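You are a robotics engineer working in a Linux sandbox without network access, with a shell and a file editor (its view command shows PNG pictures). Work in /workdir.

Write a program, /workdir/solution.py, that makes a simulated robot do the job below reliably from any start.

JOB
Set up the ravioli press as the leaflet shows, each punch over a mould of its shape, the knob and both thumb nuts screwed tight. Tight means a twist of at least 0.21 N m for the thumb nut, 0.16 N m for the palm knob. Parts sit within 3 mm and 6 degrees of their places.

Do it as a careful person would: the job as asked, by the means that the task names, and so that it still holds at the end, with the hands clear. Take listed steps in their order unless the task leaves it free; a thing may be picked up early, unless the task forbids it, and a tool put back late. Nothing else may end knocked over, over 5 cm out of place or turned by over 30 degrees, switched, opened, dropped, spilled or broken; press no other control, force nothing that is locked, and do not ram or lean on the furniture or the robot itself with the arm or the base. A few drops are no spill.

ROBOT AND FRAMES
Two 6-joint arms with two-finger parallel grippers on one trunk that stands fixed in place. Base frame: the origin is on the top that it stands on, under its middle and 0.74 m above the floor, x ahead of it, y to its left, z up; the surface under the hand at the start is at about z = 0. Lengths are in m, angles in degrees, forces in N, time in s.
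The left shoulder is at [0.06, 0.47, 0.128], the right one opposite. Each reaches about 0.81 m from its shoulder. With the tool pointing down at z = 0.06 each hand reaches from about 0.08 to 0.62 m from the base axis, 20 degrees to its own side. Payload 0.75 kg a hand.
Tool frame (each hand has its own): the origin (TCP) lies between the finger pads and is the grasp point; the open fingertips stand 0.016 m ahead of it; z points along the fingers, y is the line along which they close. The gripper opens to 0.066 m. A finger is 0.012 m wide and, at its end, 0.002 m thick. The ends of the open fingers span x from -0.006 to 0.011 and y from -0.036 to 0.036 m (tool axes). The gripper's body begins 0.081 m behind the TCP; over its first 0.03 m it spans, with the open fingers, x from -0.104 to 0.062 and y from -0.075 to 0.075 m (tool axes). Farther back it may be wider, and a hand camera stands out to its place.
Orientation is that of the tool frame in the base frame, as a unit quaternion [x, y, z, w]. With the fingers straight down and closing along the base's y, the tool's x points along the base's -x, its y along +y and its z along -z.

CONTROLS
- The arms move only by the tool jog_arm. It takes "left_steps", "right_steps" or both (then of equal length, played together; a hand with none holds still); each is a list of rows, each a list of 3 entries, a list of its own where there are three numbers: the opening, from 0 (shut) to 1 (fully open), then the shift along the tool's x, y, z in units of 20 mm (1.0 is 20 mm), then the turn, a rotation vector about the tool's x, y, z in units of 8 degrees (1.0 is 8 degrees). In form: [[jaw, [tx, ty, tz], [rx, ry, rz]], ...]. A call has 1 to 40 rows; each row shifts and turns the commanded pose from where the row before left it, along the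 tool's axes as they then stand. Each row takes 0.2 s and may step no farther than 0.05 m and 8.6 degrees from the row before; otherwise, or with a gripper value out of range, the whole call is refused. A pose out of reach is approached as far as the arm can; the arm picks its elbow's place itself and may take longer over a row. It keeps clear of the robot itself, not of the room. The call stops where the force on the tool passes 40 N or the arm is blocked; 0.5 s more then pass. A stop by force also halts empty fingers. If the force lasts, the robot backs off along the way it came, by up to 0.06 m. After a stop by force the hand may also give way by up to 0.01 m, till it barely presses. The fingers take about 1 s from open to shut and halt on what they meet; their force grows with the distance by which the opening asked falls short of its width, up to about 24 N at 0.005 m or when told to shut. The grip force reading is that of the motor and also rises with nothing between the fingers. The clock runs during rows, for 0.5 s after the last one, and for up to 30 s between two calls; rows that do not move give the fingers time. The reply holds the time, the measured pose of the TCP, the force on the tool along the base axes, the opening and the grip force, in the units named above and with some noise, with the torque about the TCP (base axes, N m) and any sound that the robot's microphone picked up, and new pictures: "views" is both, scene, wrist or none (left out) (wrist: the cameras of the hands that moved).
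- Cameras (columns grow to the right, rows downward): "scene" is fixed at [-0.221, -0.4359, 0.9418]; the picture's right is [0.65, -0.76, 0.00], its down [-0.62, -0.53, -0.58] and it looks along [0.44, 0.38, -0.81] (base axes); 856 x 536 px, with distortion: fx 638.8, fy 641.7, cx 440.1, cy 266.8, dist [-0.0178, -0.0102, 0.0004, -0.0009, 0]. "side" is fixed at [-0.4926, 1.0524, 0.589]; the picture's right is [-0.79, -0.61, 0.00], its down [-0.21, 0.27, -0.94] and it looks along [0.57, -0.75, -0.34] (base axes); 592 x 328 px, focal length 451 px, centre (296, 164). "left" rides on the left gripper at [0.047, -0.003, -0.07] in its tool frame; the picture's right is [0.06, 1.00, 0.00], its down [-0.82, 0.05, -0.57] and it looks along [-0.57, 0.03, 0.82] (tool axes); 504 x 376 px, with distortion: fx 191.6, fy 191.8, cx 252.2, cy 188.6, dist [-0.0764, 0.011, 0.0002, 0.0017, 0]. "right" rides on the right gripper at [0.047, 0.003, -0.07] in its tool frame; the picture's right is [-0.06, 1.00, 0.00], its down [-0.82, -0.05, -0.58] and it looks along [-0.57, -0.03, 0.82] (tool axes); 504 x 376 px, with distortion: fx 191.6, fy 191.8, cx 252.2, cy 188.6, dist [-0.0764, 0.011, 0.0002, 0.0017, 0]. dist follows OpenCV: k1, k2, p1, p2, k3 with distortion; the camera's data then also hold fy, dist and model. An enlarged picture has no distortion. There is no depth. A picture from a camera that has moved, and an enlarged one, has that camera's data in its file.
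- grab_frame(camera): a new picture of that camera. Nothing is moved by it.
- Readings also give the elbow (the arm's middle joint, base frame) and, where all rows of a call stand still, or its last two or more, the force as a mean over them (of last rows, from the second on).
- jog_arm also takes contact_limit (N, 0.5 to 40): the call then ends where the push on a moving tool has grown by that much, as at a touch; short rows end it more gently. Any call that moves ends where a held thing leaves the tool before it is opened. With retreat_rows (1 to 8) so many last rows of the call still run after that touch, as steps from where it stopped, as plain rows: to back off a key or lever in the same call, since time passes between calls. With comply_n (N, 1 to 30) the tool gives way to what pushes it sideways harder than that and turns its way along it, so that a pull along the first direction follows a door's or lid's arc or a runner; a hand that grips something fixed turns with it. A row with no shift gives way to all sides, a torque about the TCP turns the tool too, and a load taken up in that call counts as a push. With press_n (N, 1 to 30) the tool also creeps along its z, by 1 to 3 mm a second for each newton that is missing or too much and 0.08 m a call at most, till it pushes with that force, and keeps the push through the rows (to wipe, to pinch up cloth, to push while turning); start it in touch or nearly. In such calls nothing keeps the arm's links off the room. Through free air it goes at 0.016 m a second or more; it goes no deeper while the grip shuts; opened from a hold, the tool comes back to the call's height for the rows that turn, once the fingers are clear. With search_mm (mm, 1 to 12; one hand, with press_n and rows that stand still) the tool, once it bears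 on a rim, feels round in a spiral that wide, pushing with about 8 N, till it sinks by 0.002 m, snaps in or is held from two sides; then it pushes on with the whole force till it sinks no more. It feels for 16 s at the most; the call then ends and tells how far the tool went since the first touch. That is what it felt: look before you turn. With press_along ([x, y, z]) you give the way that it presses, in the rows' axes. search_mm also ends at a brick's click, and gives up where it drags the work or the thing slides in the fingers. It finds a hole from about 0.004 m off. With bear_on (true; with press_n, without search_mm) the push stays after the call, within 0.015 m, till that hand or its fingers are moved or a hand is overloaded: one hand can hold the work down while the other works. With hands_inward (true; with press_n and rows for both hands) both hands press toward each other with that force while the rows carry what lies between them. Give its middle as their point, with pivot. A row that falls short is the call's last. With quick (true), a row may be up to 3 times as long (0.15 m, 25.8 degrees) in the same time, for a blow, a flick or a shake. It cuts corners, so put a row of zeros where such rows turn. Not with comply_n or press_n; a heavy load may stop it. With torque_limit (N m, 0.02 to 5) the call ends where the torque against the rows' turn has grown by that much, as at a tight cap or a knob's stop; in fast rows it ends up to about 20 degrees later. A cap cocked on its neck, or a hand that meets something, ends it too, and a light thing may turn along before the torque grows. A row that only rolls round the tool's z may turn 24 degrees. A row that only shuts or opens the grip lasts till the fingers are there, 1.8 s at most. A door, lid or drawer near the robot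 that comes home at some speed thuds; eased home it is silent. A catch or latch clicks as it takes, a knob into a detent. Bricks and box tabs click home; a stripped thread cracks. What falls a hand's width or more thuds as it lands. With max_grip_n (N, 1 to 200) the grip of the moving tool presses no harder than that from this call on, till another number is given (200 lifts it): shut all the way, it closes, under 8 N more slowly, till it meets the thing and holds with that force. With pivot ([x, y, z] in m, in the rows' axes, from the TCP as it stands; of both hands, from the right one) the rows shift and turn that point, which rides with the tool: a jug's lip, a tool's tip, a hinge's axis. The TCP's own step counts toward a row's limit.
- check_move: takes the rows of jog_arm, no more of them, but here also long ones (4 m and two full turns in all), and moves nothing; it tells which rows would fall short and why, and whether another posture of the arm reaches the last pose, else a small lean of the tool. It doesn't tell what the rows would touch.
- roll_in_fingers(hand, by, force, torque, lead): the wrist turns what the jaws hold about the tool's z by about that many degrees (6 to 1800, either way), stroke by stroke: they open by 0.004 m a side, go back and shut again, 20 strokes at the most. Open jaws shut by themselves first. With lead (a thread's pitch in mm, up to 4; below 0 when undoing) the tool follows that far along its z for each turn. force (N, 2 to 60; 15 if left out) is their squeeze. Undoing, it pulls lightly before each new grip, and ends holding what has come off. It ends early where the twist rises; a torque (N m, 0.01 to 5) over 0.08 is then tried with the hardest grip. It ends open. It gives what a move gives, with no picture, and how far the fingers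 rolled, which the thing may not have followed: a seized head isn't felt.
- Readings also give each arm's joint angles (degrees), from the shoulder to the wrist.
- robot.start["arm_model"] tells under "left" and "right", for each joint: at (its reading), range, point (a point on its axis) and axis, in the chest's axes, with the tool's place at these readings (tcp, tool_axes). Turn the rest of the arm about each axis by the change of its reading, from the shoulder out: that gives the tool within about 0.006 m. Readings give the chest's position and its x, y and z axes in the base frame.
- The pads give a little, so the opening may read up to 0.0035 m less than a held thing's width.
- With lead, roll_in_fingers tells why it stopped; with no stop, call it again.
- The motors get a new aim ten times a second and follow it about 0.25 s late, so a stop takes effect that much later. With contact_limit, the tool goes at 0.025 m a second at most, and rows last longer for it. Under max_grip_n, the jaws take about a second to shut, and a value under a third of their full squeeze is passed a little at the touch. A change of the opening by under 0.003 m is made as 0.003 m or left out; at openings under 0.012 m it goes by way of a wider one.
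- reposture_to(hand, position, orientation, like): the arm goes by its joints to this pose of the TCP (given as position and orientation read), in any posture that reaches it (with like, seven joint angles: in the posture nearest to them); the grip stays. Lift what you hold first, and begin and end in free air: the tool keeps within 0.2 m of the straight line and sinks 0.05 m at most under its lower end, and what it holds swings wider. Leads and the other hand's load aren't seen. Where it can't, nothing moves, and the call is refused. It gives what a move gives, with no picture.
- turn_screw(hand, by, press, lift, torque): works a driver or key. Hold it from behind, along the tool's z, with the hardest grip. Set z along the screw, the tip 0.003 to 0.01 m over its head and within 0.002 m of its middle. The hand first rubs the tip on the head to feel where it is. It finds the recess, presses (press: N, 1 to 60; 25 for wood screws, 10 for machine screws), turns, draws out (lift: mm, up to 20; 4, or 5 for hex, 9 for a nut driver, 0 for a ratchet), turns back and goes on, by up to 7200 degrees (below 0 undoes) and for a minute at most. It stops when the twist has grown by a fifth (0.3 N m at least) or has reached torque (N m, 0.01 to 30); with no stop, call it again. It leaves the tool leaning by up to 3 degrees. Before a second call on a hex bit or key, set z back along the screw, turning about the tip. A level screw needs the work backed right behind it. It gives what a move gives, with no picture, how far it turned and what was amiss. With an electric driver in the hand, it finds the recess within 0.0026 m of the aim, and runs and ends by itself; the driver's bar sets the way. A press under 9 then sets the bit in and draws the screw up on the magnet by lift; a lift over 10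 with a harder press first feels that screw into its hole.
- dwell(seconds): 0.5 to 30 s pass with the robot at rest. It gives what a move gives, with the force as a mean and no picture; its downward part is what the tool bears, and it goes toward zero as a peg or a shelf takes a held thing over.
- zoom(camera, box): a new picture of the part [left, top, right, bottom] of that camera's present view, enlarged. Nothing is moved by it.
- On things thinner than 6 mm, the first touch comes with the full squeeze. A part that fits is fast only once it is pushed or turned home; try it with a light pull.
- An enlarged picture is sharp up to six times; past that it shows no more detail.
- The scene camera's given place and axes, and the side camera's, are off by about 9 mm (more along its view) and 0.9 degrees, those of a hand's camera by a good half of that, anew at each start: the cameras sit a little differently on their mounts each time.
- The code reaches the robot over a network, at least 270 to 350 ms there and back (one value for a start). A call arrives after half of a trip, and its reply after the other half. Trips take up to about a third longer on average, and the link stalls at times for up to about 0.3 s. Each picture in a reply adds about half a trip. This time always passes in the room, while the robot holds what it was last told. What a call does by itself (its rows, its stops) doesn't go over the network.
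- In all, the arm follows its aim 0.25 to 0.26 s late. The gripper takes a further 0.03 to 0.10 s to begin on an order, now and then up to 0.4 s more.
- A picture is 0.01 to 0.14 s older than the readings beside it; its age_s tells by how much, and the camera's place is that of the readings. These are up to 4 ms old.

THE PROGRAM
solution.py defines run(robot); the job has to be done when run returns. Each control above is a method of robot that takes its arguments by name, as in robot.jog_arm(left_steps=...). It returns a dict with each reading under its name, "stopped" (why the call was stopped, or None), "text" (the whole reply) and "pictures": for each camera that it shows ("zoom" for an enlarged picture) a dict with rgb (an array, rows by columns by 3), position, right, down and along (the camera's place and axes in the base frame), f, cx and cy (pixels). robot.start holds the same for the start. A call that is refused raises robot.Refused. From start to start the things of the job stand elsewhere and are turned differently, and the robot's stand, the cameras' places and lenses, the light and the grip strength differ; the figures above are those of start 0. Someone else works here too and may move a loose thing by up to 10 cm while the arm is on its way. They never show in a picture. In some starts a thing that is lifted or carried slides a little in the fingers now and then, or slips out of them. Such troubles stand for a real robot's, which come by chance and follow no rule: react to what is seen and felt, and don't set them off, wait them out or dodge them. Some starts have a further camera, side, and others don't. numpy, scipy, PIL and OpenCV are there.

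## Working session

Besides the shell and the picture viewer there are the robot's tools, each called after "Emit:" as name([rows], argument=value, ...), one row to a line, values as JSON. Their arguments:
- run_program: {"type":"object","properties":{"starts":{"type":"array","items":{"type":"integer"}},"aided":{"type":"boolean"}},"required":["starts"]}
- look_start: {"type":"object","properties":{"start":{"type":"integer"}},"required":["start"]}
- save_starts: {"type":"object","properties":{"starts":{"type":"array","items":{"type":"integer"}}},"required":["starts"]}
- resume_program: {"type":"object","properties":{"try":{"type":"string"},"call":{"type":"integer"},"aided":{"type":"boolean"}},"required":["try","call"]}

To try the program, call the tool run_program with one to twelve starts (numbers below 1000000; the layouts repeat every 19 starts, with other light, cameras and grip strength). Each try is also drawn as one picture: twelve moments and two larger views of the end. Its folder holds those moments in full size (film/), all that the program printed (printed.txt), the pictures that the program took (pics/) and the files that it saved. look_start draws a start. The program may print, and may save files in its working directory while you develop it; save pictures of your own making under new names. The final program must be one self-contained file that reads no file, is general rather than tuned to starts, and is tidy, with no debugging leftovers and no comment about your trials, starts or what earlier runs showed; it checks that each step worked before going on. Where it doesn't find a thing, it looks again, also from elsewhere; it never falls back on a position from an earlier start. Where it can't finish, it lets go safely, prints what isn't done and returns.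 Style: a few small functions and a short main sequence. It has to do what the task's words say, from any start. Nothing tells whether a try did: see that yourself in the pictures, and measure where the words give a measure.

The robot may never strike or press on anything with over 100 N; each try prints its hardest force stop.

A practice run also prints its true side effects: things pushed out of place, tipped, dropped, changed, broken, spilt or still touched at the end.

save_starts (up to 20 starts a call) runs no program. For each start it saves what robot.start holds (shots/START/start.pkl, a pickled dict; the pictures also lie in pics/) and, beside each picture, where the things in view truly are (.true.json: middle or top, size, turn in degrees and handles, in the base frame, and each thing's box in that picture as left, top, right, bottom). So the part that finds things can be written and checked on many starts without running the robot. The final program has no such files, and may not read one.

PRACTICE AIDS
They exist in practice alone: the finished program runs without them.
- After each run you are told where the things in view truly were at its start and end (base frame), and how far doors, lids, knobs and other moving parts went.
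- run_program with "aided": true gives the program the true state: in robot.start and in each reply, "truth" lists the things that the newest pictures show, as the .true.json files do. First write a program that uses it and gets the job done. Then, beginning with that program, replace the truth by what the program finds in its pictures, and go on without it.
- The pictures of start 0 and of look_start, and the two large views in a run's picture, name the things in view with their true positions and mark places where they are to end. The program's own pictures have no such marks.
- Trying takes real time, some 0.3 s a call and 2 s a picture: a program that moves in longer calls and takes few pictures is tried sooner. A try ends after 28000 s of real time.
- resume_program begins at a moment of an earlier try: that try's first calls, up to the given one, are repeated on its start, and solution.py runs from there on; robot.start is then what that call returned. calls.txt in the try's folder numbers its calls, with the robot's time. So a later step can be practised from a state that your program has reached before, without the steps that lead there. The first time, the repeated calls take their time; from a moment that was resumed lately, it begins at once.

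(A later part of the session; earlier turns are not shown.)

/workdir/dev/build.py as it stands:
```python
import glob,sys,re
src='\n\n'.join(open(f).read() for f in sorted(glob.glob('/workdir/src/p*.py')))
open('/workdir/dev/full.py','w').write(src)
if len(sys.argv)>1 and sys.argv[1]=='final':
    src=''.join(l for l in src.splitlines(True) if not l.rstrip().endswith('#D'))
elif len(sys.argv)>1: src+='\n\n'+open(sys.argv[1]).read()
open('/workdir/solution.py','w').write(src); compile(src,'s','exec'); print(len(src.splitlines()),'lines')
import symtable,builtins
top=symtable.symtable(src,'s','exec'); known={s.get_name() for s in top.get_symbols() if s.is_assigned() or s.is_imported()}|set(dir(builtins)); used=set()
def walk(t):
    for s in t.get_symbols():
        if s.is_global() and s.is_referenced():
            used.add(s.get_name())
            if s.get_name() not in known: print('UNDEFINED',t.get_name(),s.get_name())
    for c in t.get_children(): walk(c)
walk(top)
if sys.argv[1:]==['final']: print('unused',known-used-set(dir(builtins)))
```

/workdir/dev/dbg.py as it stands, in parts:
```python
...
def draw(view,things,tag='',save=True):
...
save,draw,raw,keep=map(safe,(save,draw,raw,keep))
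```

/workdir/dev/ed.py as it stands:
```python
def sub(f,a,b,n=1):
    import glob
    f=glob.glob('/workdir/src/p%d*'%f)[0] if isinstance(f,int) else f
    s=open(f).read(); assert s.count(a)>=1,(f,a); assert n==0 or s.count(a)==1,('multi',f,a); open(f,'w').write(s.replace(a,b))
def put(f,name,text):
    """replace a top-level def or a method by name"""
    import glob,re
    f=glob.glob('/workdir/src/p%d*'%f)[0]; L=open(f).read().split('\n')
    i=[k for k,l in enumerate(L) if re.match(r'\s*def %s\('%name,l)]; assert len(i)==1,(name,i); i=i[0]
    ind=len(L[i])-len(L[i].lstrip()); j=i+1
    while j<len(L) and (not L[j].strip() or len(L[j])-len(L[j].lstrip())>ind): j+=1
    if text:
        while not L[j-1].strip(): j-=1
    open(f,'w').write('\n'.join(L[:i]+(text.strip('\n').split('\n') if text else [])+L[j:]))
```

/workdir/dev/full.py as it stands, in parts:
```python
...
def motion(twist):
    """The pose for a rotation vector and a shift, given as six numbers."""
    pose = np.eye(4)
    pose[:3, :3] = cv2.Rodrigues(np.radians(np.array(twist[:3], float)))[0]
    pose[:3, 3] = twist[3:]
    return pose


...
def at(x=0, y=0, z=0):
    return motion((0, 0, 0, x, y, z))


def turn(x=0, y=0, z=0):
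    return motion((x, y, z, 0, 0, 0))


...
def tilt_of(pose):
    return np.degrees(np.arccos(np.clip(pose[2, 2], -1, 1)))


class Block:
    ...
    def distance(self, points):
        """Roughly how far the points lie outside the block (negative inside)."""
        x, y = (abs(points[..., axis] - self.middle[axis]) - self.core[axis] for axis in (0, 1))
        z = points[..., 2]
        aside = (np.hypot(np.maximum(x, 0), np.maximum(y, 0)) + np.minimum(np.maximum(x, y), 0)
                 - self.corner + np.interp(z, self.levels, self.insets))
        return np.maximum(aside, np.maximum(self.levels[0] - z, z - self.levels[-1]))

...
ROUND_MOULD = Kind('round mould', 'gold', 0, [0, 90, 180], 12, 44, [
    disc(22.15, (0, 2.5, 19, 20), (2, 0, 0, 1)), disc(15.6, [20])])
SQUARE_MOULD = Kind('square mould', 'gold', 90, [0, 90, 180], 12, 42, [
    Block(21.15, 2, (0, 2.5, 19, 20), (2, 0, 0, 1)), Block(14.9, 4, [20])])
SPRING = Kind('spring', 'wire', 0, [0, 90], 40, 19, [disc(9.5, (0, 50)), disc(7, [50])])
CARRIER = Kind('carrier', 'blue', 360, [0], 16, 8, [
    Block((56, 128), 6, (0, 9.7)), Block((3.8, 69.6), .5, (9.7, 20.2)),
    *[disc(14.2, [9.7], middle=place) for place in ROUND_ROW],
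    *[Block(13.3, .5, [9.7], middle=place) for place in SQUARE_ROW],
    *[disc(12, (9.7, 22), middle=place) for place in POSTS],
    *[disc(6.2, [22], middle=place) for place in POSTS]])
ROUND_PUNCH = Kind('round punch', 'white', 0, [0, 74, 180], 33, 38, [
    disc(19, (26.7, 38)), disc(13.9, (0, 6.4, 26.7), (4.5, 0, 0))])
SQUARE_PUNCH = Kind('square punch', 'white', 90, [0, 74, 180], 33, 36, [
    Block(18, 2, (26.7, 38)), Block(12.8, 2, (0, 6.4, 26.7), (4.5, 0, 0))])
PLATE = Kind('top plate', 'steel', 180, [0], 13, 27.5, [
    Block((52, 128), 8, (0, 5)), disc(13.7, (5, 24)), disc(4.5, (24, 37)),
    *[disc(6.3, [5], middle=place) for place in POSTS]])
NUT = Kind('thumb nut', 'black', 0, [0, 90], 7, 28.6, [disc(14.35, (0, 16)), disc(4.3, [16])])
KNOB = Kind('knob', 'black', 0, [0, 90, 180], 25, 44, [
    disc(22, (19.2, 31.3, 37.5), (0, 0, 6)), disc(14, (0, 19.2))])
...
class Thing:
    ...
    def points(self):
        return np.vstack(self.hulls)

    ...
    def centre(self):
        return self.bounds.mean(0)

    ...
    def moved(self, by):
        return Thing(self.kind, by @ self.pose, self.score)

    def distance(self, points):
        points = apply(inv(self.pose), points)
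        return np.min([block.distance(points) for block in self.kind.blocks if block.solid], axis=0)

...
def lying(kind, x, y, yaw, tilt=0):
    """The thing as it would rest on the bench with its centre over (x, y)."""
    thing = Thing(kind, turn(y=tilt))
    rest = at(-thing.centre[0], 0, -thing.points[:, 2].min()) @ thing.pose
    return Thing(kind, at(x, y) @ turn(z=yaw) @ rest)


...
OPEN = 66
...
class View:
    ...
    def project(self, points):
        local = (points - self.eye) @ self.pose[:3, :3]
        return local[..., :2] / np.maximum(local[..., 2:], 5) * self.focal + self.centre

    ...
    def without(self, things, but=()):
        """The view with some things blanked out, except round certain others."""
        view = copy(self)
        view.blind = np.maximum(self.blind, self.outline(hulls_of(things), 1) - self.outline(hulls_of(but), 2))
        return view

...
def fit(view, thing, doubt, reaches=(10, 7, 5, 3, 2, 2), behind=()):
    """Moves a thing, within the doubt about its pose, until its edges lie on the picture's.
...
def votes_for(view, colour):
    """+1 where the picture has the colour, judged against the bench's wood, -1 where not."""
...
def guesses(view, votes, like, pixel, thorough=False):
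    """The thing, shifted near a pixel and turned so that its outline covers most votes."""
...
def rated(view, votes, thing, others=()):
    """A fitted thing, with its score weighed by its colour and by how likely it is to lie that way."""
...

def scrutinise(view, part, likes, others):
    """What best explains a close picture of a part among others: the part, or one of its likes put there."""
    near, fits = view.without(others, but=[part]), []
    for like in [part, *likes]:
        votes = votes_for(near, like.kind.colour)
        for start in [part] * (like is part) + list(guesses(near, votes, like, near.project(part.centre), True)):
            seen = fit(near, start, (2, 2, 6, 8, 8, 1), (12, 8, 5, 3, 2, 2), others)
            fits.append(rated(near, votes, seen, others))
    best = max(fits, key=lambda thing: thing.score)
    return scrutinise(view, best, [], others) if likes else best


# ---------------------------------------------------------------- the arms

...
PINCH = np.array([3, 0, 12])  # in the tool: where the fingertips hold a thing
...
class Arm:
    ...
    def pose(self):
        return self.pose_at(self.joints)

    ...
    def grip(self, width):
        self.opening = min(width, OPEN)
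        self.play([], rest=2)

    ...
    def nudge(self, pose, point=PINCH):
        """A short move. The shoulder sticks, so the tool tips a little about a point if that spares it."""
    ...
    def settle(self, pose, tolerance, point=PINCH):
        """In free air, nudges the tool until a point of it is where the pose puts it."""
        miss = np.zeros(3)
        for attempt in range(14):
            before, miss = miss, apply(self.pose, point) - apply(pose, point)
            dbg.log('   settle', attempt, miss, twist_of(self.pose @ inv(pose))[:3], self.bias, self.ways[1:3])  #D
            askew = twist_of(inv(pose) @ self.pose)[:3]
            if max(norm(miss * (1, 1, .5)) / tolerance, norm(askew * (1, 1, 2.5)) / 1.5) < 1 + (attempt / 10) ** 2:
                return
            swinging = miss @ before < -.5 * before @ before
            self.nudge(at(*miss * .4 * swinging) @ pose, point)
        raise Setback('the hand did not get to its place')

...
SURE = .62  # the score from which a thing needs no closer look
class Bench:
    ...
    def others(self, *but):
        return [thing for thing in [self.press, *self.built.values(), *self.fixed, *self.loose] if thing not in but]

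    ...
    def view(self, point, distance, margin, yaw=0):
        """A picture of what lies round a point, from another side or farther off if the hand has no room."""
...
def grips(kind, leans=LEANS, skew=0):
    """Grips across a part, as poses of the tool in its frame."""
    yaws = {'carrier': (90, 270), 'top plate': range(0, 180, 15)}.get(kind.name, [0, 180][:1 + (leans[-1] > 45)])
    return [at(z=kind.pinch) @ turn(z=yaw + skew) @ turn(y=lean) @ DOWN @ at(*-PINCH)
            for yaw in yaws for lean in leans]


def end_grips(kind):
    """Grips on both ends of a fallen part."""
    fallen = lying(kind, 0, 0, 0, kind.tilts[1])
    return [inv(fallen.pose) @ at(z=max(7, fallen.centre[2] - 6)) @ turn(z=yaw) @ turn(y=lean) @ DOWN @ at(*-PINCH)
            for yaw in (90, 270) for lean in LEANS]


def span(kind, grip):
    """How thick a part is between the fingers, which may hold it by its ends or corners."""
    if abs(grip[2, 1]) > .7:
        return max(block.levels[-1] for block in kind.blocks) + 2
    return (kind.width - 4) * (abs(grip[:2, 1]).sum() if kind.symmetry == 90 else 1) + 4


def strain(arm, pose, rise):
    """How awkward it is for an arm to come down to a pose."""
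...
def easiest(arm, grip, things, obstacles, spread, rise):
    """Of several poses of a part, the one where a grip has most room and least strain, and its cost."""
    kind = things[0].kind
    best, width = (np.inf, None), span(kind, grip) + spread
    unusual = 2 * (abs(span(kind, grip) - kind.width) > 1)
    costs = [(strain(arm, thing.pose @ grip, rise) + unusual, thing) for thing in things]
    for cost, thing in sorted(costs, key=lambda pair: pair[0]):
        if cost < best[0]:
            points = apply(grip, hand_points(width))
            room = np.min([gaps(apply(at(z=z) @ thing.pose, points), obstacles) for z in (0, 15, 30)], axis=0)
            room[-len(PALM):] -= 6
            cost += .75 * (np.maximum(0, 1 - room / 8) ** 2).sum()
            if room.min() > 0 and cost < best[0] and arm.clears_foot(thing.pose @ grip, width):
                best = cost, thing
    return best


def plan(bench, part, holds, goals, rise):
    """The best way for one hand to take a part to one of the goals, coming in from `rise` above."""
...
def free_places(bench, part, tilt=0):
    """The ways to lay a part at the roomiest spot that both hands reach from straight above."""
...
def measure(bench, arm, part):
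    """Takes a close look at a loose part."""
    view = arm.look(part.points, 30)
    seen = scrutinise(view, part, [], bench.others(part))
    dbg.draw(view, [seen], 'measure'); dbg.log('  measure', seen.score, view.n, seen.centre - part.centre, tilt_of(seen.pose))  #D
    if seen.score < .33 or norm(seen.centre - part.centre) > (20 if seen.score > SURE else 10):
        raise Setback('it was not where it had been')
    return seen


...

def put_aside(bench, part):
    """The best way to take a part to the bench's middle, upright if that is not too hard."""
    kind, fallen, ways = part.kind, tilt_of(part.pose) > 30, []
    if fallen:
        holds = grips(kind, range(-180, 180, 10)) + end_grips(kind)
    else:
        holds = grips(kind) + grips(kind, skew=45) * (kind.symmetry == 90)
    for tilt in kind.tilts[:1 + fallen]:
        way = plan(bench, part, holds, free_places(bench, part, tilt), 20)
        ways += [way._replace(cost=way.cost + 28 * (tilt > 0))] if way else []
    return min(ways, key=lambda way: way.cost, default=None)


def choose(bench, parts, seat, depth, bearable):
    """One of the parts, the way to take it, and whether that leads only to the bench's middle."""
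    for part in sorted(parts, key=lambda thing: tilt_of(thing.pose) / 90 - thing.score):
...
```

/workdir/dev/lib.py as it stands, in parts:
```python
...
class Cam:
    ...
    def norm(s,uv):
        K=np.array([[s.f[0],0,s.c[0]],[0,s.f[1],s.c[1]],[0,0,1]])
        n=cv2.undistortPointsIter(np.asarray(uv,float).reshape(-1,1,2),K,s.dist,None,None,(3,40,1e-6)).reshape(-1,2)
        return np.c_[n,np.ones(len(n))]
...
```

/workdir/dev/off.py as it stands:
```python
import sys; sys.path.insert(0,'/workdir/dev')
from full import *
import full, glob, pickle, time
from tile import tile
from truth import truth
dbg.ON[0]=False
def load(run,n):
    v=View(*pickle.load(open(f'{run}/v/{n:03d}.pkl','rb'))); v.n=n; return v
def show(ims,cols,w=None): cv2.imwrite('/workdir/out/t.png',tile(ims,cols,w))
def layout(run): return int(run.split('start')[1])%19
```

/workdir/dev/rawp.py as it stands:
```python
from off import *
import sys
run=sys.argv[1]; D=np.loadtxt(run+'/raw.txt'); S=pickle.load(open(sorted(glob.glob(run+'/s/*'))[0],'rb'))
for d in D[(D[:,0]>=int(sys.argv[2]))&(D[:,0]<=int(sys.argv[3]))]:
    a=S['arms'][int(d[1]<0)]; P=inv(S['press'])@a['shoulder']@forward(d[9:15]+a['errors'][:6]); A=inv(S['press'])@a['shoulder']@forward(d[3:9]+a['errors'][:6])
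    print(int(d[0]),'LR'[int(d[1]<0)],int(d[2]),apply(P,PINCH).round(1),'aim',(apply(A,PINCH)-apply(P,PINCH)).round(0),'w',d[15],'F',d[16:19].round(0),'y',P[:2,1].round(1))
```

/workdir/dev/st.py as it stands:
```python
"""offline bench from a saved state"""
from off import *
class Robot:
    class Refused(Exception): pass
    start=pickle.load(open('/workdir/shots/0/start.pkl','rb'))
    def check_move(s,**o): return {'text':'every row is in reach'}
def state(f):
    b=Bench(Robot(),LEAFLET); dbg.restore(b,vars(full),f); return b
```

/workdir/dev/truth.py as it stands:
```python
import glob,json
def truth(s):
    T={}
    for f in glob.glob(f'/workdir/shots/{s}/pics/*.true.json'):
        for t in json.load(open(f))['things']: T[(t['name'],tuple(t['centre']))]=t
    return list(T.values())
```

```bash
cd /workdir && python dev/sm.py runs/027_start152 308 335 'found'; (cd dev; python rawp.py ../runs/027_start152 320 328); python dev/sm.py runs/027_start152 719 730 'found|settle'; python dev/sm.py runs/027_start152 797 870 'found|settle|sink'; ls runs/027_start152/d | grep -E "measure|load" | tr '\n' ' '
```

```text
308 SEAT 58 square mould 0.89 [-0.1 -0.0 -0.1 0.1 -0.1 -0.5] 0.92
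308 SAVED 308 492.30 5
308 plan square mould [144.1 -181.1 9.4] 0.63 ((9.66), 'right', 12)
309 travel right 900 90.00 0.00 [144.1 -180.5 58.8] [70.3 4.7 121.8 5.1 44.5 -31.1]
311 measure 0.92 59 [-0.2 0.6 -0.0] 0.17
311 settle 0 [1.0 -0.4 15.7] [-0.4 -0.7 0.1] [0.0 -0.3 -0.0 0.2 -0.1 -0.0] [1.0 1.0]
312 settle 1 [2.1 -0.6 -0.8] [0.1 -0.2 -0.1] [-0.2 0.1 -0.2 0.5 0.1 -0.4] [1.0 1.0]
313 settle 2 [0.6 -0.6 -1.2] [-0.1 0.1 0.1] [0.1 0.1 -0.3 0.6 0.3 -0.3] [1.0 -1.0]
314 sink 3.93 0 [0.0 0.4 4.4] [0.1 -0.2 0.1 ] 4.30
315 sink -1 0 [-0.4 0.3 -0.8] [0.2 -0.1 0.2] 3.40
316 settle 0 [-0.4 0.7 4.2] [0.2 -0.1 0.3 ] [0.1 0.1 -0.3 0.6 0.3 -0.3] [0.0 0.0]
317 settle 1 [0.4 0.0 -0.8] [-0.2 0.0 -0.2] [0.1 0.0 -0.2 0.6 0.3 -0.3 ] [1.0 1.0]
318 grip 41.80 [0.1 0.2 0.0 0.3 -0.8 0.9]
320 travel right 900 90.00 0.00 [344.5 68.1 72.4 ] [60.3 63.4 26.3 3.3 81.0 -29.3]
322 load 60 0.91 [-0.1 -0.2 0.3 0.1 -0.1 0.3] 41.80
323 drift 61 0.62 [0.0 0.0 -0.0 0.2 0.1 0.2]
323 settle 0 [-1.2 2.3 37.2] [1.6 -0.6 0.4] [0.0 0.0 -0.1 0.3 0.2 -0.1] [-1.0 1.0]
324 settle 1 [-0.6 -0.0 -14.2] [-0.9 0.7 0.0] [-0.1 1.5 0.3 0.2 -0.2 -0.2] [1.0 1.0]
325 !! jog_arm stopped in row 5 (right hand): the force on the tool passed its limit at 40 N (the readings are from after the stop); the commanded pose is now the measured one | right joints allow a turn about the tool's z of: [200.0, -140.0] stops so far: 1, the hardest at 40 N stopped in row 5 (right hand): the force on the to
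325 !!NEW jog_arm {'stopped in row 5 (right hand)': 'the force on the tool passed its limit at 40 N (the readings are from after the stop); the commanded pose is now the measured one'}
325 SETBACK square mould stopped in row 5 (right hand): the force on the tool passed its limit at 40 N (the readings are from after the stop); the com
326 travel right 900 90.00 0.00 [230.1 50.5 53.3 ] [73.0 46.6 60.8 -5.7 62.2 16.1]
328 sink 23.90 0 [0.0 -0.8 22.1] [-0.1 0.0 0.1] 1.40
329 sink 12.14 0 [0.0 -0.2 11.9] [-0.0 0.0 0.2] 1.20
330 sink 1.86 1.48 [0.8 0.6 3.8] [0.2 -0.2 -0.3] 2.20
331 sink -1 1.57 [0.1 1.0 -0.4] [0.8 -0.3 0.3] 8.40
321 R 24 [-32.2  63.9  79.2] aim [ 1. -1.  0.] w 41.8 F [0. 2. 1.] y [-1. -0.]
324 R 5 [-31.4  62.2  27.9] aim [-1. -4. -6.] w 41.8 F [10. 19. 10.] y [-1.  0.]
325 R 5 [-31.4  62.2  28.1] aim [ 1. -1. 32.] w 41.8 F [ -9. -16.  -5.] y [-1.  0.]
327 R 17 [-144.6   45.1   44.8] aim [-2. -1. -8.] w 41.8 F [1. 3. 2.] y [-0.9  0.5]
328 R 5 [-145.9   45.2   33.1] aim [-2. -1. -6.] w 41.8 F [2. 5. 1.] y [-0.9  0.5]
719 SEAT 129 round punch 1.00 [-0.0 -0.0 -0.1 0.5 -0.8 -0.6] 0.96
719 SAVED 719 1253.00 10
719 plan round punch [426.5 -181.9 20.0] 72.80 False
719 relay [170.0 -70.0 19.0] 0.00 24.16 right 50.00
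725 travel right 900 180.00 0.00 [439.1 -183.4 66.6] [31.0 64.0 32.0 13.7 115.3 -91.2]
727 measure 0.25 130 [0.4 -1.0 -0.2] 71.37
727 SETBACK round punch it was not where it had been
728 travel right 900 220.00 0.00 [300.0 -500.0 280.0] [-7.0 -10.1 90.5 -2.7 100.4 -5.4]
730 travel left 900 158.48 0.00 [411.3 27.1 158.5] [-52.6 52.9 28.1 -0.1 87.8 -94.9]
797 SAVED 797 1367.30 10
817 plan round punch [152.8 -364.2 18.8] 0.83 ((3.96), 'right', 12)
818 travel left 900 220.00 0.00 [300.0 500.0 280.0] [6.0 -10.2 90.2 0.1 95.9 4.7]
821 travel right 900 105.00 1.09 [154.2 -359.1 78.9] [54.5 -14.6 134.6 -6.4 71.8 -17.5 ]
823 measure 0.94 151 [0.4 -0.4 -0.6] 0.31
830 grip 36.40 [0.4 -1.0 0.0 -0.0 -0.1 0.6]
833 travel right 900 167.53 0.00 [402.9 3.9 152.5] [55.6 56.1 24.4 -6.9 90.1 -153.8]
835 load 152 1.00 [0.3 -6.3 0.1 3.9 -0.0 -1.0] 36.40
836 drift 153 0.87 [0.0 -0.1 -0.0 0.2 -0.6 0.5]
846 load 154 1.00 [-0.2 -0.2 0.0 0.3 -0.1 0.3] 36.40
847 drift 155 0.85 [0.0 -0.0 0.0 0.3 -0.1 0.3]
857 SEAT 156 round punch 1.00 [0.0 -0.0 0.0 -0.8 -0.1 -0.6 ] 0.99
857 SAVED 857 1451.70 11
857 plan round punch [426.0 -180.9 20.2] 73.48 False
857 relay [170.0 -70.0 19.0] 0.00 25.19 right 50.00
863 travel right 900 165.00 1.01 [441.5 -187.9 64.7 ] [30.1 63.9 32.8 14.4 114.8 88.8]
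866 measure 0.55 157 [-26.9 3.5 0.1] 70.93
866 SETBACK round punch it was not where it had been
867 travel right 900 220.00 0.00 [300.0 -500.0 280.0] [-7.0 -10.1 90.5 -2.7 100.4 -5.4]
869 travel left 900 159.57 0.00 [422.2 67.1 159.6] [-49.2 53.4 26.8 0.1 95.7 -35.3]
039_measure.jpg 040_load.jpg 043_measure.jpg 044_load.jpg 047_measure.jpg 048_load.jpg 051_measure.jpg 052_load.jpg 055_measure.jpg 056_load.jpg 059_measure.jpg 060_load.jpg 102_measure.jpg 103_load.jpg 106_measure.jpg 109_measure.jpg 112_measure.jpg 113_load.jpg 122_measure.jpg 123_load.jpg 126_measure.jpg 127_load.jpg 130_measure.jpg 151_measure.jpg 152_load.jpg 154_load.jpg 157_measure.jpg 189_measure.jpg 190_load.jpg 191_measure.jpg 192_load.jpg 
```

```bash
cd /workdir && cat dev/tile.py | head -20; python dev/tile.py runs/027_start152/d/{130,157,189,152}_*.jpg; grep -E "found|SEARCH" runs/027_start152/log.txt | sed -n 1,200p | grep -o "^\[[0-9]*\|round punch[^;]*;" | tr '\n' ' ' | sed 's/round punch//g' | cut -c1-2500
```

```text
import sys, cv2, numpy as np
def tile(ims,cols,w=None):
    if w: ims=[cv2.resize(i,(w,int(i.shape[0]*w/i.shape[1])),interpolation=cv2.INTER_AREA if w<i.shape[1] else cv2.INTER_CUBIC) for i in ims]
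    H=max(i.shape[0] for i in ims); W=max(i.shape[1] for i in ims)
    rows=-(-len(ims)//cols); out=np.zeros((rows*H,cols*W,3),np.uint8)
    for k,i in enumerate(ims): out[k//cols*H:k//cols*H+i.shape[0],k%cols*W:k%cols*W+i.shape[1]]=i
    return out
if __name__=='__main__':
    cols=int(sys.argv[1]); w=int(sys.argv[2]); ims=[]
    for f in sys.argv[3:]:
        i=cv2.imread(f); cv2.putText(i,f.split('/')[-1][:-4],(4,i.shape[0]-6),0,.55,(0,255,255),1); ims.append(i)
    cv2.imwrite('/workdir/out/t.png',tile(ims,cols,w))
[101  [457. 271.  27.] t74 0.42;  [465. 274.  26.] t80 0.25; [104  [456. 480.  27.] t74 0.33;  [467. 484.  20.] t74 0.16; [107  [535. 396.  26.] t79 0.30;  [532. 404.  27.] t76 0.33; [112  [ 487. -330.   19.] t0 0.29;  [ 460. -323.   20.] t74 0.08; [117  [535. 368.  20.] t79 0.29;  [531. 374.  27.] t76 0.33; [120  [513. 260.  26.] t0 0.27;  [523. 275.  27.] t74 0.16; [125  [ 403. -222.   19.] t0 0.27;  [ 391. -250.   20.] t74 0.08; [130  [527. 272.  20.] t74 0.25;  [523. 273.  26.] t79 0.26; [130  [ 476. -181.   19.] t0 0.93;  [ 426. -182.   20.] t73 0.71; [434  [462. 263.  19.] t0 0.37;  [467. 278.  19.] t0 0.17; [437  [456. 320.  20.] t74 0.32;  [468. 330.  20.] t74 0.06; [440  [536. 399.  27.] t79 0.31;  [532. 407.  27.] t79 0.37; [443  [461. 483.  20.] t74 0.30;  [468. 487.  27.] t74 0.16; [446  [ 446. -228.   20.] t74 0.26;  [ 446. -224.   20.] t76 0.19; [451  [459. 360.  20.] t74 0.25;  [471. 371.  27.] t74 0.14; [454  [460. 441.  20.] t74 0.24;  [473. 446.  27.] t74 0.08; [457  [541. 476.  20.] t74 0.23;  [533. 471.  27.] t79 0.27; [460 [463 [466 [471 [475 [480 [483 [487 [487  [ 475. -181.   19.] t0 0.93;  [ 427. -182.   20.] t73 0.65; [797  [ 426. -181.   20.] t73 0.87;  [ 153. -364.   19.] t1 0.71; [954  [ 493. -165.   20.] t74 0.55;  [ 488. -164.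   19.] t178 0.51; [959  [533. 404.  25.] t79 0.32;  [535. 413.  25.] t1 0.11; [962  [454. 442.  26.] t74 0.25;  [471. 446.  18.] t86 0.28; [965  [461. 270.  19.] t0 0.25;  [474. 275.  25.] t80 0.16; [968  [464. 488.  19.] t0 0.22;  [472. 480.  25.] t84 0.28; [971  [526. 483.  20.] t74 0.21;  [534. 491.  20.] t74 0.17; [974  [532. 282.  20.] t74 0.21;  [535. 302.  19.] t1 0.20; [979  [ 487. -327.   19.] t0 0.20;  [ 488. -330.   20.] t75 0.21; [979  [ 398. -177.   20.] t73 0.69;  [ 488. -164.   19.] t178 0.51; [1132  [ 487. -163.   19.] t180 0.59;  [ 488. -163.   20.] t179 0.52; [1137  [470. 259.  20.] t74 0.51;  [470. 271.  20.] t74 0.18; [1142  [ 442. -224.   19.] t0 0.32;  [ 423. -224.   18.] t84 0.29; [1145  [ 400. -241.   19.] t0 0.25;  [ 372. -243.   20.] t74 0.04; [1150  [461. 474.  25.] t74 0.25;  [472. 464.  19.] t81 0.26; [1153  [ 490. -330.   19.] t0 0.24;  [ 488. -326.   19.] t1 0.18; [1156  [ 401. -264.   20.] t77 0.23;  [ 400. -264.   20.] t75 0.11; [1161  [534. 477.  20.] t74 0.23;  [537. 461.  19.] t1 0.14; [1161  [ 488. -163.   20.] t179 0.52; [1241  [ 488. -163.   19.] t179 0.52;  [ 488. -163.   20.] t178 0.50; [1246  [462. 273.  20.] t74 0.43;  [469. 273.  20.] t79 0.27; [1249  [456. 480Traceback (most recent call last):
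  File "/workdir/dev/tile.py", line 9, in <module>
    cols=int(sys.argv[1]); w=int(sys.argv[2]); ims=[]
ValueError: invalid literal for int() with base 10: 'runs/027_start152/d/130_measure.jpg'
```

```bash
cd /workdir && grep -E "^\[(954|1132) .*SEARCH" runs/027_start152/log.txt | cut -c1-40; python dev/tile.py 3 480 runs/027_start152/d/{130,157,189,181,214}_*.jpg; tail -3 runs/027_start152/printed.txt | cut -c1-200; (cd dev; python rawp.py ../runs/027_start152 857 868)
```

```text
[954 1029s] SEARCH 181 round punch [ 493
[1132 1210s] SEARCH 216 round punch [ 48
  File "solution.py", line 1071, in choose
    raise Setback('no hand can get at it' if parts else 'it was not found')
<run_path>.Setback: no hand can get at it
864 R 49 [  54.3 -191.1  101.5] aim [ -1.  -3. -50.] w 66.0 F [22. 12.  2.] y [0.7 0.6]
865 R 49 [  54.8 -191.1   57.2] aim [-1. -3. -6.] w 66.0 F [3. 2. 4.] y [0.7 0.6]
868 R 26 [ -85.  -506.1  266.9] aim [-3.  1.  0.] w 66.0 F [9. 0. 6.] y [0. 1.]
```

View /workdir/out/t.png

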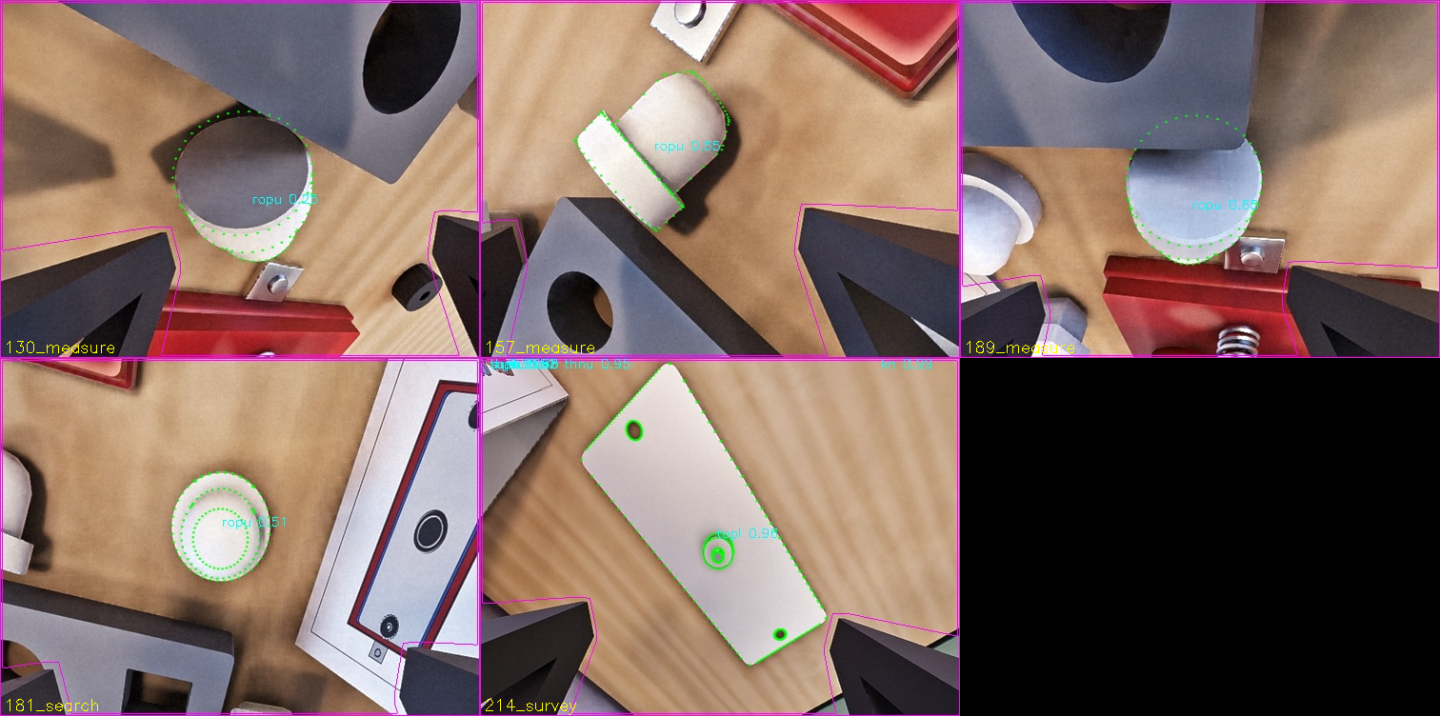

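```bash
cd /workdir/dev && cat off.py && cat > t1.py <<'EOF'
from st import *
R='/workdir/runs/027_start152'
for n in (130,487,719,797): 
    b=state(R+'/s/%d.pkl'%n); print(n,[(t.centre.round(),t.pose[:3,2].round(2),round(t.score,2)) for t in b.loose if t.kind is ROUND_PUNCH])
b=state(R+'/s/719.pkl'); p=[t for t in b.loose if t.kind is ROUND_PUNCH][0]
b2=state(R+'/s/797.pkl'); p2=[t for t in b2.loose if t.kind is ROUND_PUNCH][0]
v=load(R,130); print(v.eye, (v.eye-p.centre)/norm(v.eye-p.centre))
ims=[dbg.draw(v,[p],save=False),dbg.draw(v,[p2],save=False)]
fs=[fit(v,p.moved(at(*p.centre)@turn(z=y)@at(*-p.centre)),(2,2,6,8,8,1),(12,8,5,3,2,2),b.others(p)) for y in (-20,-10,0,10,20)]
print([(round(f.score,2),f.pose[:3,2].round(2)) for f in fs])
ims.append(dbg.draw(v,[max(fs,key=lambda t:t.score)],save=False))
show(ims,3,480)
EOF
python t1.py
```

```text
import sys; sys.path.insert(0,'/workdir/dev')
from full import *
import full, glob, pickle, time
from tile import tile
from truth import truth
dbg.ON[0]=False
def load(run,n):
    v=View(*pickle.load(open(f'{run}/v/{n:03d}.pkl','rb'))); v.n=n; return v
def show(ims,cols,w=None): cv2.imwrite('/workdir/out/t.png',tile(ims,cols,w))
def layout(run): return int(run.split('start')[1])%19
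130 [(array([ 476., -181.,   19.]), array([ 0.01, -0.  ,  1.  ]), np.float64(0.93)), (array([ 426., -182.,   20.]), array([ 0.69, -0.66,  0.29]), np.float64(0.71))]
487 [(array([ 475., -181.,   19.]), array([-0.01,  0.  ,  1.  ]), np.float64(0.93)), (array([ 427., -182.,   20.]), array([ 0.75, -0.59,  0.3 ]), np.float64(0.65))]
719 [(array([ 427., -182.,   20.]), array([ 0.75, -0.59,  0.3 ]), np.float64(0.65))]
797 [(array([ 426., -181.,   20.]), array([ 0.74, -0.61,  0.28]), np.float64(0.87)), (array([ 153., -364.,   19.]), array([ 0.01, -0.01,  1.  ]), np.float64(0.71))]
[ 501.17 -217.38  109.85] [ 0.61 -0.29  0.74]
[(np.float64(0.39), array([ 0.64, -0.71,  0.29])), (np.float64(0.47), array([ 0.68, -0.68,  0.27])), (np.float64(0.56), array([ 0.74, -0.59,  0.32])), (np.float64(0.46), array([ 0.81, -0.53,  0.26])), (np.float64(0.41), array([ 0.84, -0.45,  0.31]))]
```

View /workdir/out/t.png

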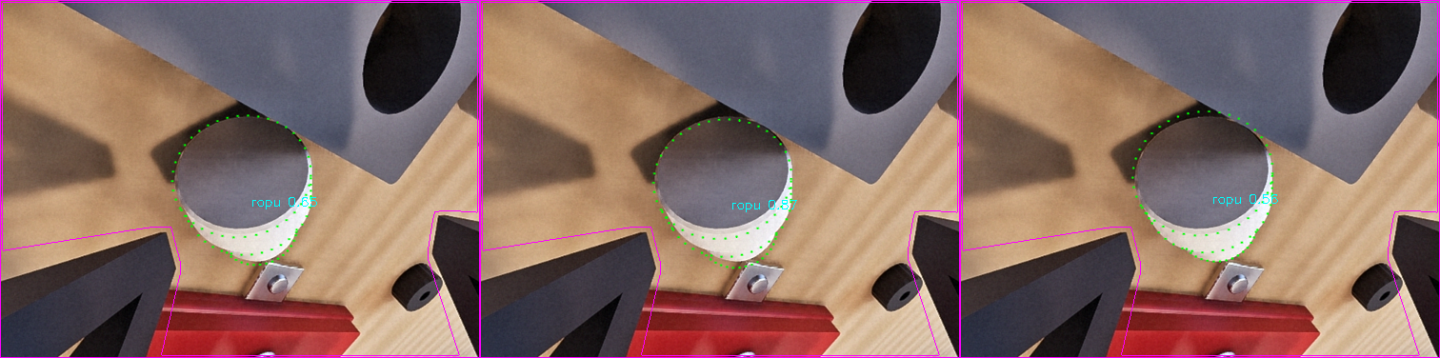

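```bash
cd /workdir && python - <<'EOF'
import sys; sys.path.insert(0,'dev')
from ed import *
put(3,'scrutinise','''
def scrutinise(view, part, likes, others):
    """What best explains a close picture of a part among others: the part, or one of its likes put there."""
    near = view.without(others, but=[part])
    votes = {colour: votes_for(near, colour) for colour in {like.kind.colour for like in [part, *likes]}}
    ray = (part.centre - view.eye) / norm(part.centre - view.eye)
    starts = [part.moved(at(*ray * farther)) for farther in (0, 5, -5)]
    for like in [part, *likes]:
        starts += guesses(near, votes[like.kind.colour], like, near.project(part.centre), True)
    fits = [fit(near, start, (2, 2, 6, 8, 8, 1), (12, 8, 5, 3, 2, 2), others) for start in starts]
    best = max((rated(near, votes[seen.kind.colour], seen, others) for seen in fits), key=lambda seen: seen.score)
    return scrutinise(view, best, [], others) if likes else best
''')
EOF
python dev/build.py; cd dev; cat >> t1.py <<'EOF'
s=scrutinise(v,p,[],b.others(p)); print(s.score,s.centre,tilt_of(s.pose))
for d in (0,3,5,8):
  ray=(p.centre-v.eye)/norm(v.eye-p.centre)
  for R_ in ((12,8,5,3,2,2),(6,4,3,2,2)):
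    f=fit(v,p.moved(at(*ray*d)),(2,2,6,8,8,1),R_,b.others(p)); print(d,round(f.score,2),f.centre,tilt_of(f.pose))
EOF
python t1.py | tail -9
```

```text
1305 lines
0.25487842094408325 [ 426.93 -182.91   19.86] 71.36594342244703
0 0.56 [ 426.93 -182.91   19.86] 71.36594342244703
0 0.74 [ 425.88 -181.58   19.47] 73.91580419463865
3 0.6 [ 424.5  -181.27   17.22] 72.21851141963079
3 0.58 [ 424.48 -181.28   17.2 ] 72.15136818134002
5 0.55 [ 423.95 -180.95   16.13] 74.68100953246855
5 0.65 [ 424.32 -181.02   16.79] 72.53599389574144
8 0.51 [ 423.36 -180.3    14.62] 73.68008255152223
8 0.44 [ 423.43 -179.93   14.49] 71.95594491631381
```

```bash
cd /workdir/dev; cat > t1.py <<'EOF'
from st import *
R='/workdir/runs/027_start152'
b=state(R+'/s/719.pkl'); p=[t for t in b.loose if t.kind is ROUND_PUNCH][0]
v=load(R,130); rng=np.random.default_rng(0)
fs=[fit(v,p.moved(at(*p.centre)@motion(rng.normal(0,1,6)*(5,5,5,2,2,3))@at(*-p.centre)),(8,8,8,8,8,8),(8,5,3,2,2),b.others(p)) for _ in range(60)]
fs.sort(key=lambda t:-t.score)
for f in fs[:5]: print(round(f.score,2),f.centre,f.pose[:3,2],tilt_of(f.pose))
show([dbg.draw(v,[fs[0]],save=False)[90:300,130:400],dbg.draw(v,[],save=False)[90:300,130:400]],2,700)
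EOF
python t1.py
```

```text
0.64 [ 425.52 -182.14   18.67] [ 0.74 -0.58  0.34] 69.97610012764439
0.64 [ 425.65 -181.84   18.62] [ 0.73 -0.59  0.34] 69.91438793623266
0.63 [ 425.28 -181.75   18.17] [ 0.73 -0.6   0.34] 70.29818960570348
0.63 [ 424.18 -181.34   17.02] [ 0.72 -0.61  0.31] 71.73026566979502
0.63 [ 425.63 -181.97   18.61] [ 0.73 -0.59  0.34] 69.94861604944883
```

View /workdir/out/t.png

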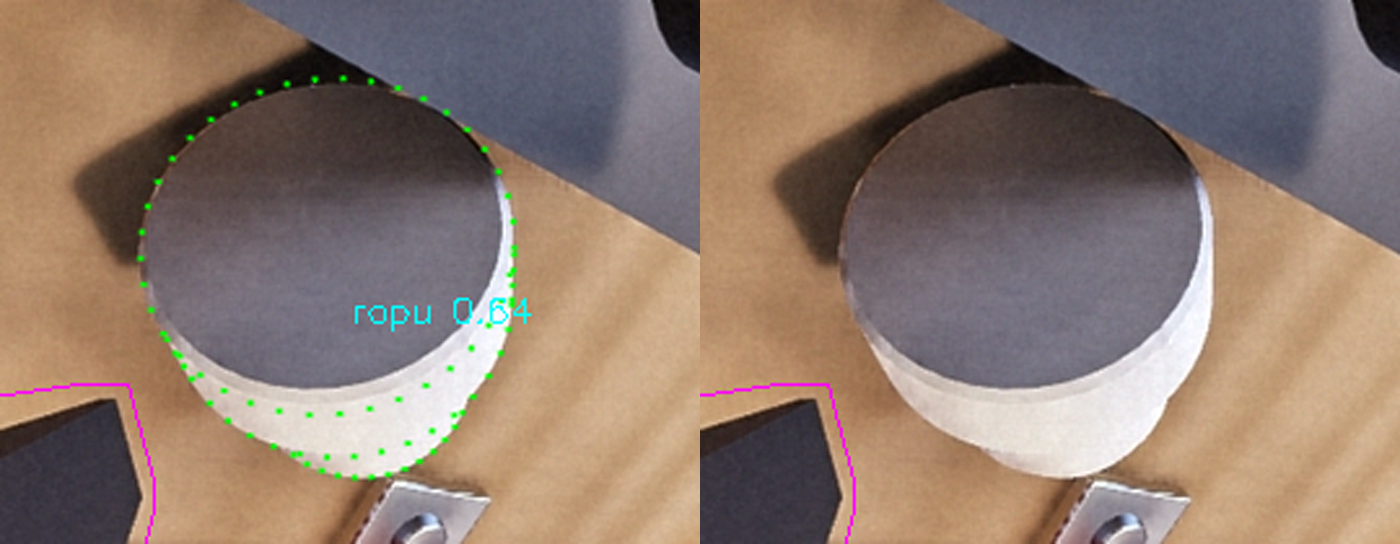

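```bash
cd /workdir && python - <<'EOF'
import sys; sys.path.insert(0,'dev')
from ed import *
sub(3,"""    ray = (part.centre - view.eye) / norm(part.centre - view.eye)
    starts = [part.moved(at(*ray * farther)) for farther in (0, 5, -5)]
""","    starts = [part]\n")
sub(6,"    if seen.score < .33 or norm(seen.centre - part.centre) > (20 if seen.score > SURE else 10):","    if norm(seen.centre - part.centre) > min(20, 50 * (seen.score - .2)):")
sub(4,"            self.nudge(at(*miss * .4 * swinging) @ pose, point)","            self.nudge(at(*miss * .4 * swinging) @ at(z=.4 * max(0, miss[2] - 12)) @ pose, point)")
put(6,'span','''
def span(kind, grip):
    """How thick a part is between the fingers, which may hold it by its ends, corners or stem."""
    if abs(grip[2, 1]) > .7:
        return max(block.levels[-1] for block in kind.blocks) + 2
    across = PINCH + np.outer(np.arange(-OPEN, OPEN, .2), (0, 1, 0))
    return .2 * (Thing(kind, inv(grip)).distance(across) < 0).sum()
''')
put(6,'put_aside','''
def put_aside(bench, part):
    """The best way to take a part to the bench's middle, upright or nearer to it if that is not too hard."""
    kind, tilt, ways = part.kind, tilt_of(part.pose), []
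    if tilt < 30:
        holds = grips(kind) + grips(kind, skew=45) * (kind.symmetry == 90)
    elif tilt < 135:
        holds = grips(kind, range(-180, 180, 10)) + end_grips(kind)
    else:
        holds = grips(kind._replace(pinch=.3 * np.ptp(part.points[:, 2])), range(120, 241, 6))
    for then in [then for then in kind.tilts if -120 < then - tilt < 45]:
        way = plan(bench, part, holds, free_places(bench, part, then), 20)
        ways += [way._replace(cost=way.cost + 28 * kind.tilts.index(then))] if way else []
    return min(ways, key=lambda way: way.cost, default=None)
''')
sub(6,"""    best, width = (np.inf, None), span(kind, grip) + spread
    unusual = 2 * (abs(span(kind, grip) - kind.width) > 1)
""","""    best, width = (np.inf, None), span(kind, grip) + spread
    unusual = 2 * (abs(width - spread - kind.width) > 1)
""")
EOF
python dev/build.py; cd dev; cat > t1.py <<'EOF'
from st import *
for k in (ROUND_MOULD,SQUARE_MOULD,SPRING,CARRIER,ROUND_PUNCH,SQUARE_PUNCH,PLATE,NUT,KNOB): print(k.name,k.width,{round(span(k,g),1) for g in grips(k)})
def chain(b,p):
    for i in range(4):
        t0=time.time(); w=put_aside(b,p)
        if not w: print('  none'); return
        print('  ',p.centre.round(),round(tilt_of(p.pose)),'->',w.goal.centre.round(),round(tilt_of(w.goal.pose)),w.arm.hand,'cost %.1f'%w.cost,'leans %.0f %.0f'%(180-tilt_of(w.part.pose@w.grip),180-tilt_of(w.goal.pose@w.grip)),'span',span(p.kind,w.grip),'%.0fs'%(time.time()-t0))
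        b.loose.remove(p); p=w.goal; b.loose.append(p)
        if tilt_of(p.pose)<10: return
for f in ('027_start152/s/1043','027_start169/s/842'):
  for kind in (ROUND_PUNCH,SQUARE_PUNCH,KNOB,ROUND_MOULD,SQUARE_MOULD):
    b=state('/workdir/runs/%s.pkl'%f); p=[t for t in b.loose if t.kind is ROUND_PUNCH][0]; b.loose.remove(p); p=lying(kind,*p.centre[:2],10,180); b.loose.append(p); print(f,kind.name); chain(b,p)
EOF
python t1.py
```

```text
1307 lines
round mould 44 {np.float64(44.2)}
square mould 42 {np.float64(42.2)}
spring 19 {np.float64(19.0)}
carrier 8 {np.float64(7.6)}
round punch 38 {np.float64(38.0)}
square punch 36 {np.float64(36.0)}
top plate 27.5 {np.float64(27.4)}
thumb nut 28.6 {np.float64(28.6)}
knob 44 {np.float64(44.0)}
027_start152/s/1043 round punch
   [ 488. -164.   19.] 180 -> [170. -70.  19.] 180 right cost 60.0 leans 0 0 span 27.8 1s
   [170. -70.  19.] 180 -> [170. -70.  19.] 180 left cost 60.0 leans 0 0 span 27.8 1s
   [170. -70.  19.] 180 -> [170. -70.  19.] 180 left cost 60.0 leans 0 0 span 27.8 1s
   [170. -70.  19.] 180 -> [170. -70.  19.] 180 left cost 60.0 leans 0 0 span 27.8 1s
027_start152/s/1043 square punch
   [ 488. -164.   19.] 180 -> [170. -70.  19.] 180 right cost 60.1 leans 0 0 span 25.6 1s
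   [170. -70.  19.] 180 -> [170. -70.  19.] 180 left cost 60.0 leans 0 0 span 25.6 1s
   [170. -70.  19.] 180 -> [170. -70.  19.] 180 left cost 60.0 leans 0 0 span 25.6 1s
   [170. -70.  19.] 180 -> [170. -70.  19.] 180 left cost 60.0 leans 0 0 span 25.6 1s
027_start152/s/1043 knob
   [ 488. -164.   19.] 180 -> [170. -68.  22.] 90 right cost 54.5 leans 42 48 span 28.0 2s
   [170. -68.  22.] 90 -> [170. -70.  19.] 0 left cost 22.0 leans 40 50 span 44.0 1s
027_start152/s/1043 round mould
   [ 488. -164.   10.] 180 -> [170. -70.  22.] 90 right cost 53.3 leans 36 54 span 44.2 2s
   [170. -70.  22.] 90 -> [170. -70.  10.] 0 right cost 24.4 leans 42 50 span 44.2 1s
027_start152/s/1043 square mould
   [ 488. -164.   10.] 180 -> [170. -70.  10.] 180 right cost 56.3 leans 0 0 span 42.2 1s
   [170. -70.  10.] 180 -> [170. -70.  21.] 90 right cost 50.2 leans 42 48 span 42.2 1s
   [170. -70.  21.] 90 -> [170. -70.  10.] 0 left cost 22.8 leans 50 40 span 42.2 1s
027_start169/s/842 round punch
   [473. -89.  19.] 180 -> [230.   0.  19.] 180 right cost 60.2 leans 0 0 span 27.8 2s
   [230.   0.  19.] 180 -> [230.   0.  19.] 180 left cost 60.0 leans 0 0 span 27.8 1s
   [230.   0.  19.] 180 -> [230.   0.  19.] 180 left cost 60.0 leans 0 0 span 27.8 1s
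   [230.   0.  19.] 180 -> [230.   0.  19.] 180 left cost 60.0 leans 0 0 span 27.8 1s
027_start169/s/842 square punch
   [473. -89.  19.] 180 -> [230.   0.  19.] 180 right cost 60.2 leans 0 0 span 25.6 1s
   [230.   0.  19.] 180 -> [230.   0.  19.] 180 right cost 60.0 leans 0 0 span 25.6 1s
   [230.   0.  19.] 180 -> [230.   0.  19.] 180 right cost 60.0 leans 0 0 span 25.6 1s
   [230.   0.  19.] 180 -> [230.   0.  19.] 180 right cost 60.0 leans 0 0 span 25.6 1s
027_start169/s/842 knob
   [473. -89.  19.] 180 -> [230.   0.  19.] 180 right cost 60.2 leans 0 0 span 28.0 3s
   [230.   0.  19.] 180 -> [230.  -2.  22.] 90 left cost 53.6 leans 42 48 span 28.0 2s
   [230.  -2.  22.] 90 -> [232.  -0.  22.] 90 left cost 28.1 leans 0 0 span 44.0 1s
   [232.  -0.  22.] 90 -> [230.   0.  19.] 0 right cost 23.2 leans 42 50 span 44.0 1s
027_start169/s/842 round mould
   [473. -89.  10.] 180 -> [230.   0.  10.] 180 right cost 57.6 leans 0 0 span 44.2 3s
   [230.   0.  10.] 180 -> [230.  -0.  22.] 90 left cost 49.7 leans 42 48 span 44.2 2s
   [230.  -0.  22.] 90 -> [230.  -0.  22.] 90 left cost 28.1 leans 0 0 span 44.2 1s
   [230.  -0.  22.] 90 -> [230.  -0.  22.] 90 left cost 28.0 leans 0 0 span 44.2 1s
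027_start169/s/842 square mould
   [473. -89.  10.] 180 -> [230.  -0.  10.] 180 right cost 57.9 leans 0 0 span 42.2 1s
   [230.  -0.  10.] 180 -> [230.  -0.  21.] 90 left cost 49.8 leans 42 48 span 42.2 1s
   [230.  -0.  21.] 90 -> [230.  -0.  21.] 90 left cost 28.1 leans 0 0 span 42.2 1s
   [230.  -0.  21.] 90 -> [230.  -0.  21.] 90 left cost 28.0 leans 0 0 span 42.2 1s
```

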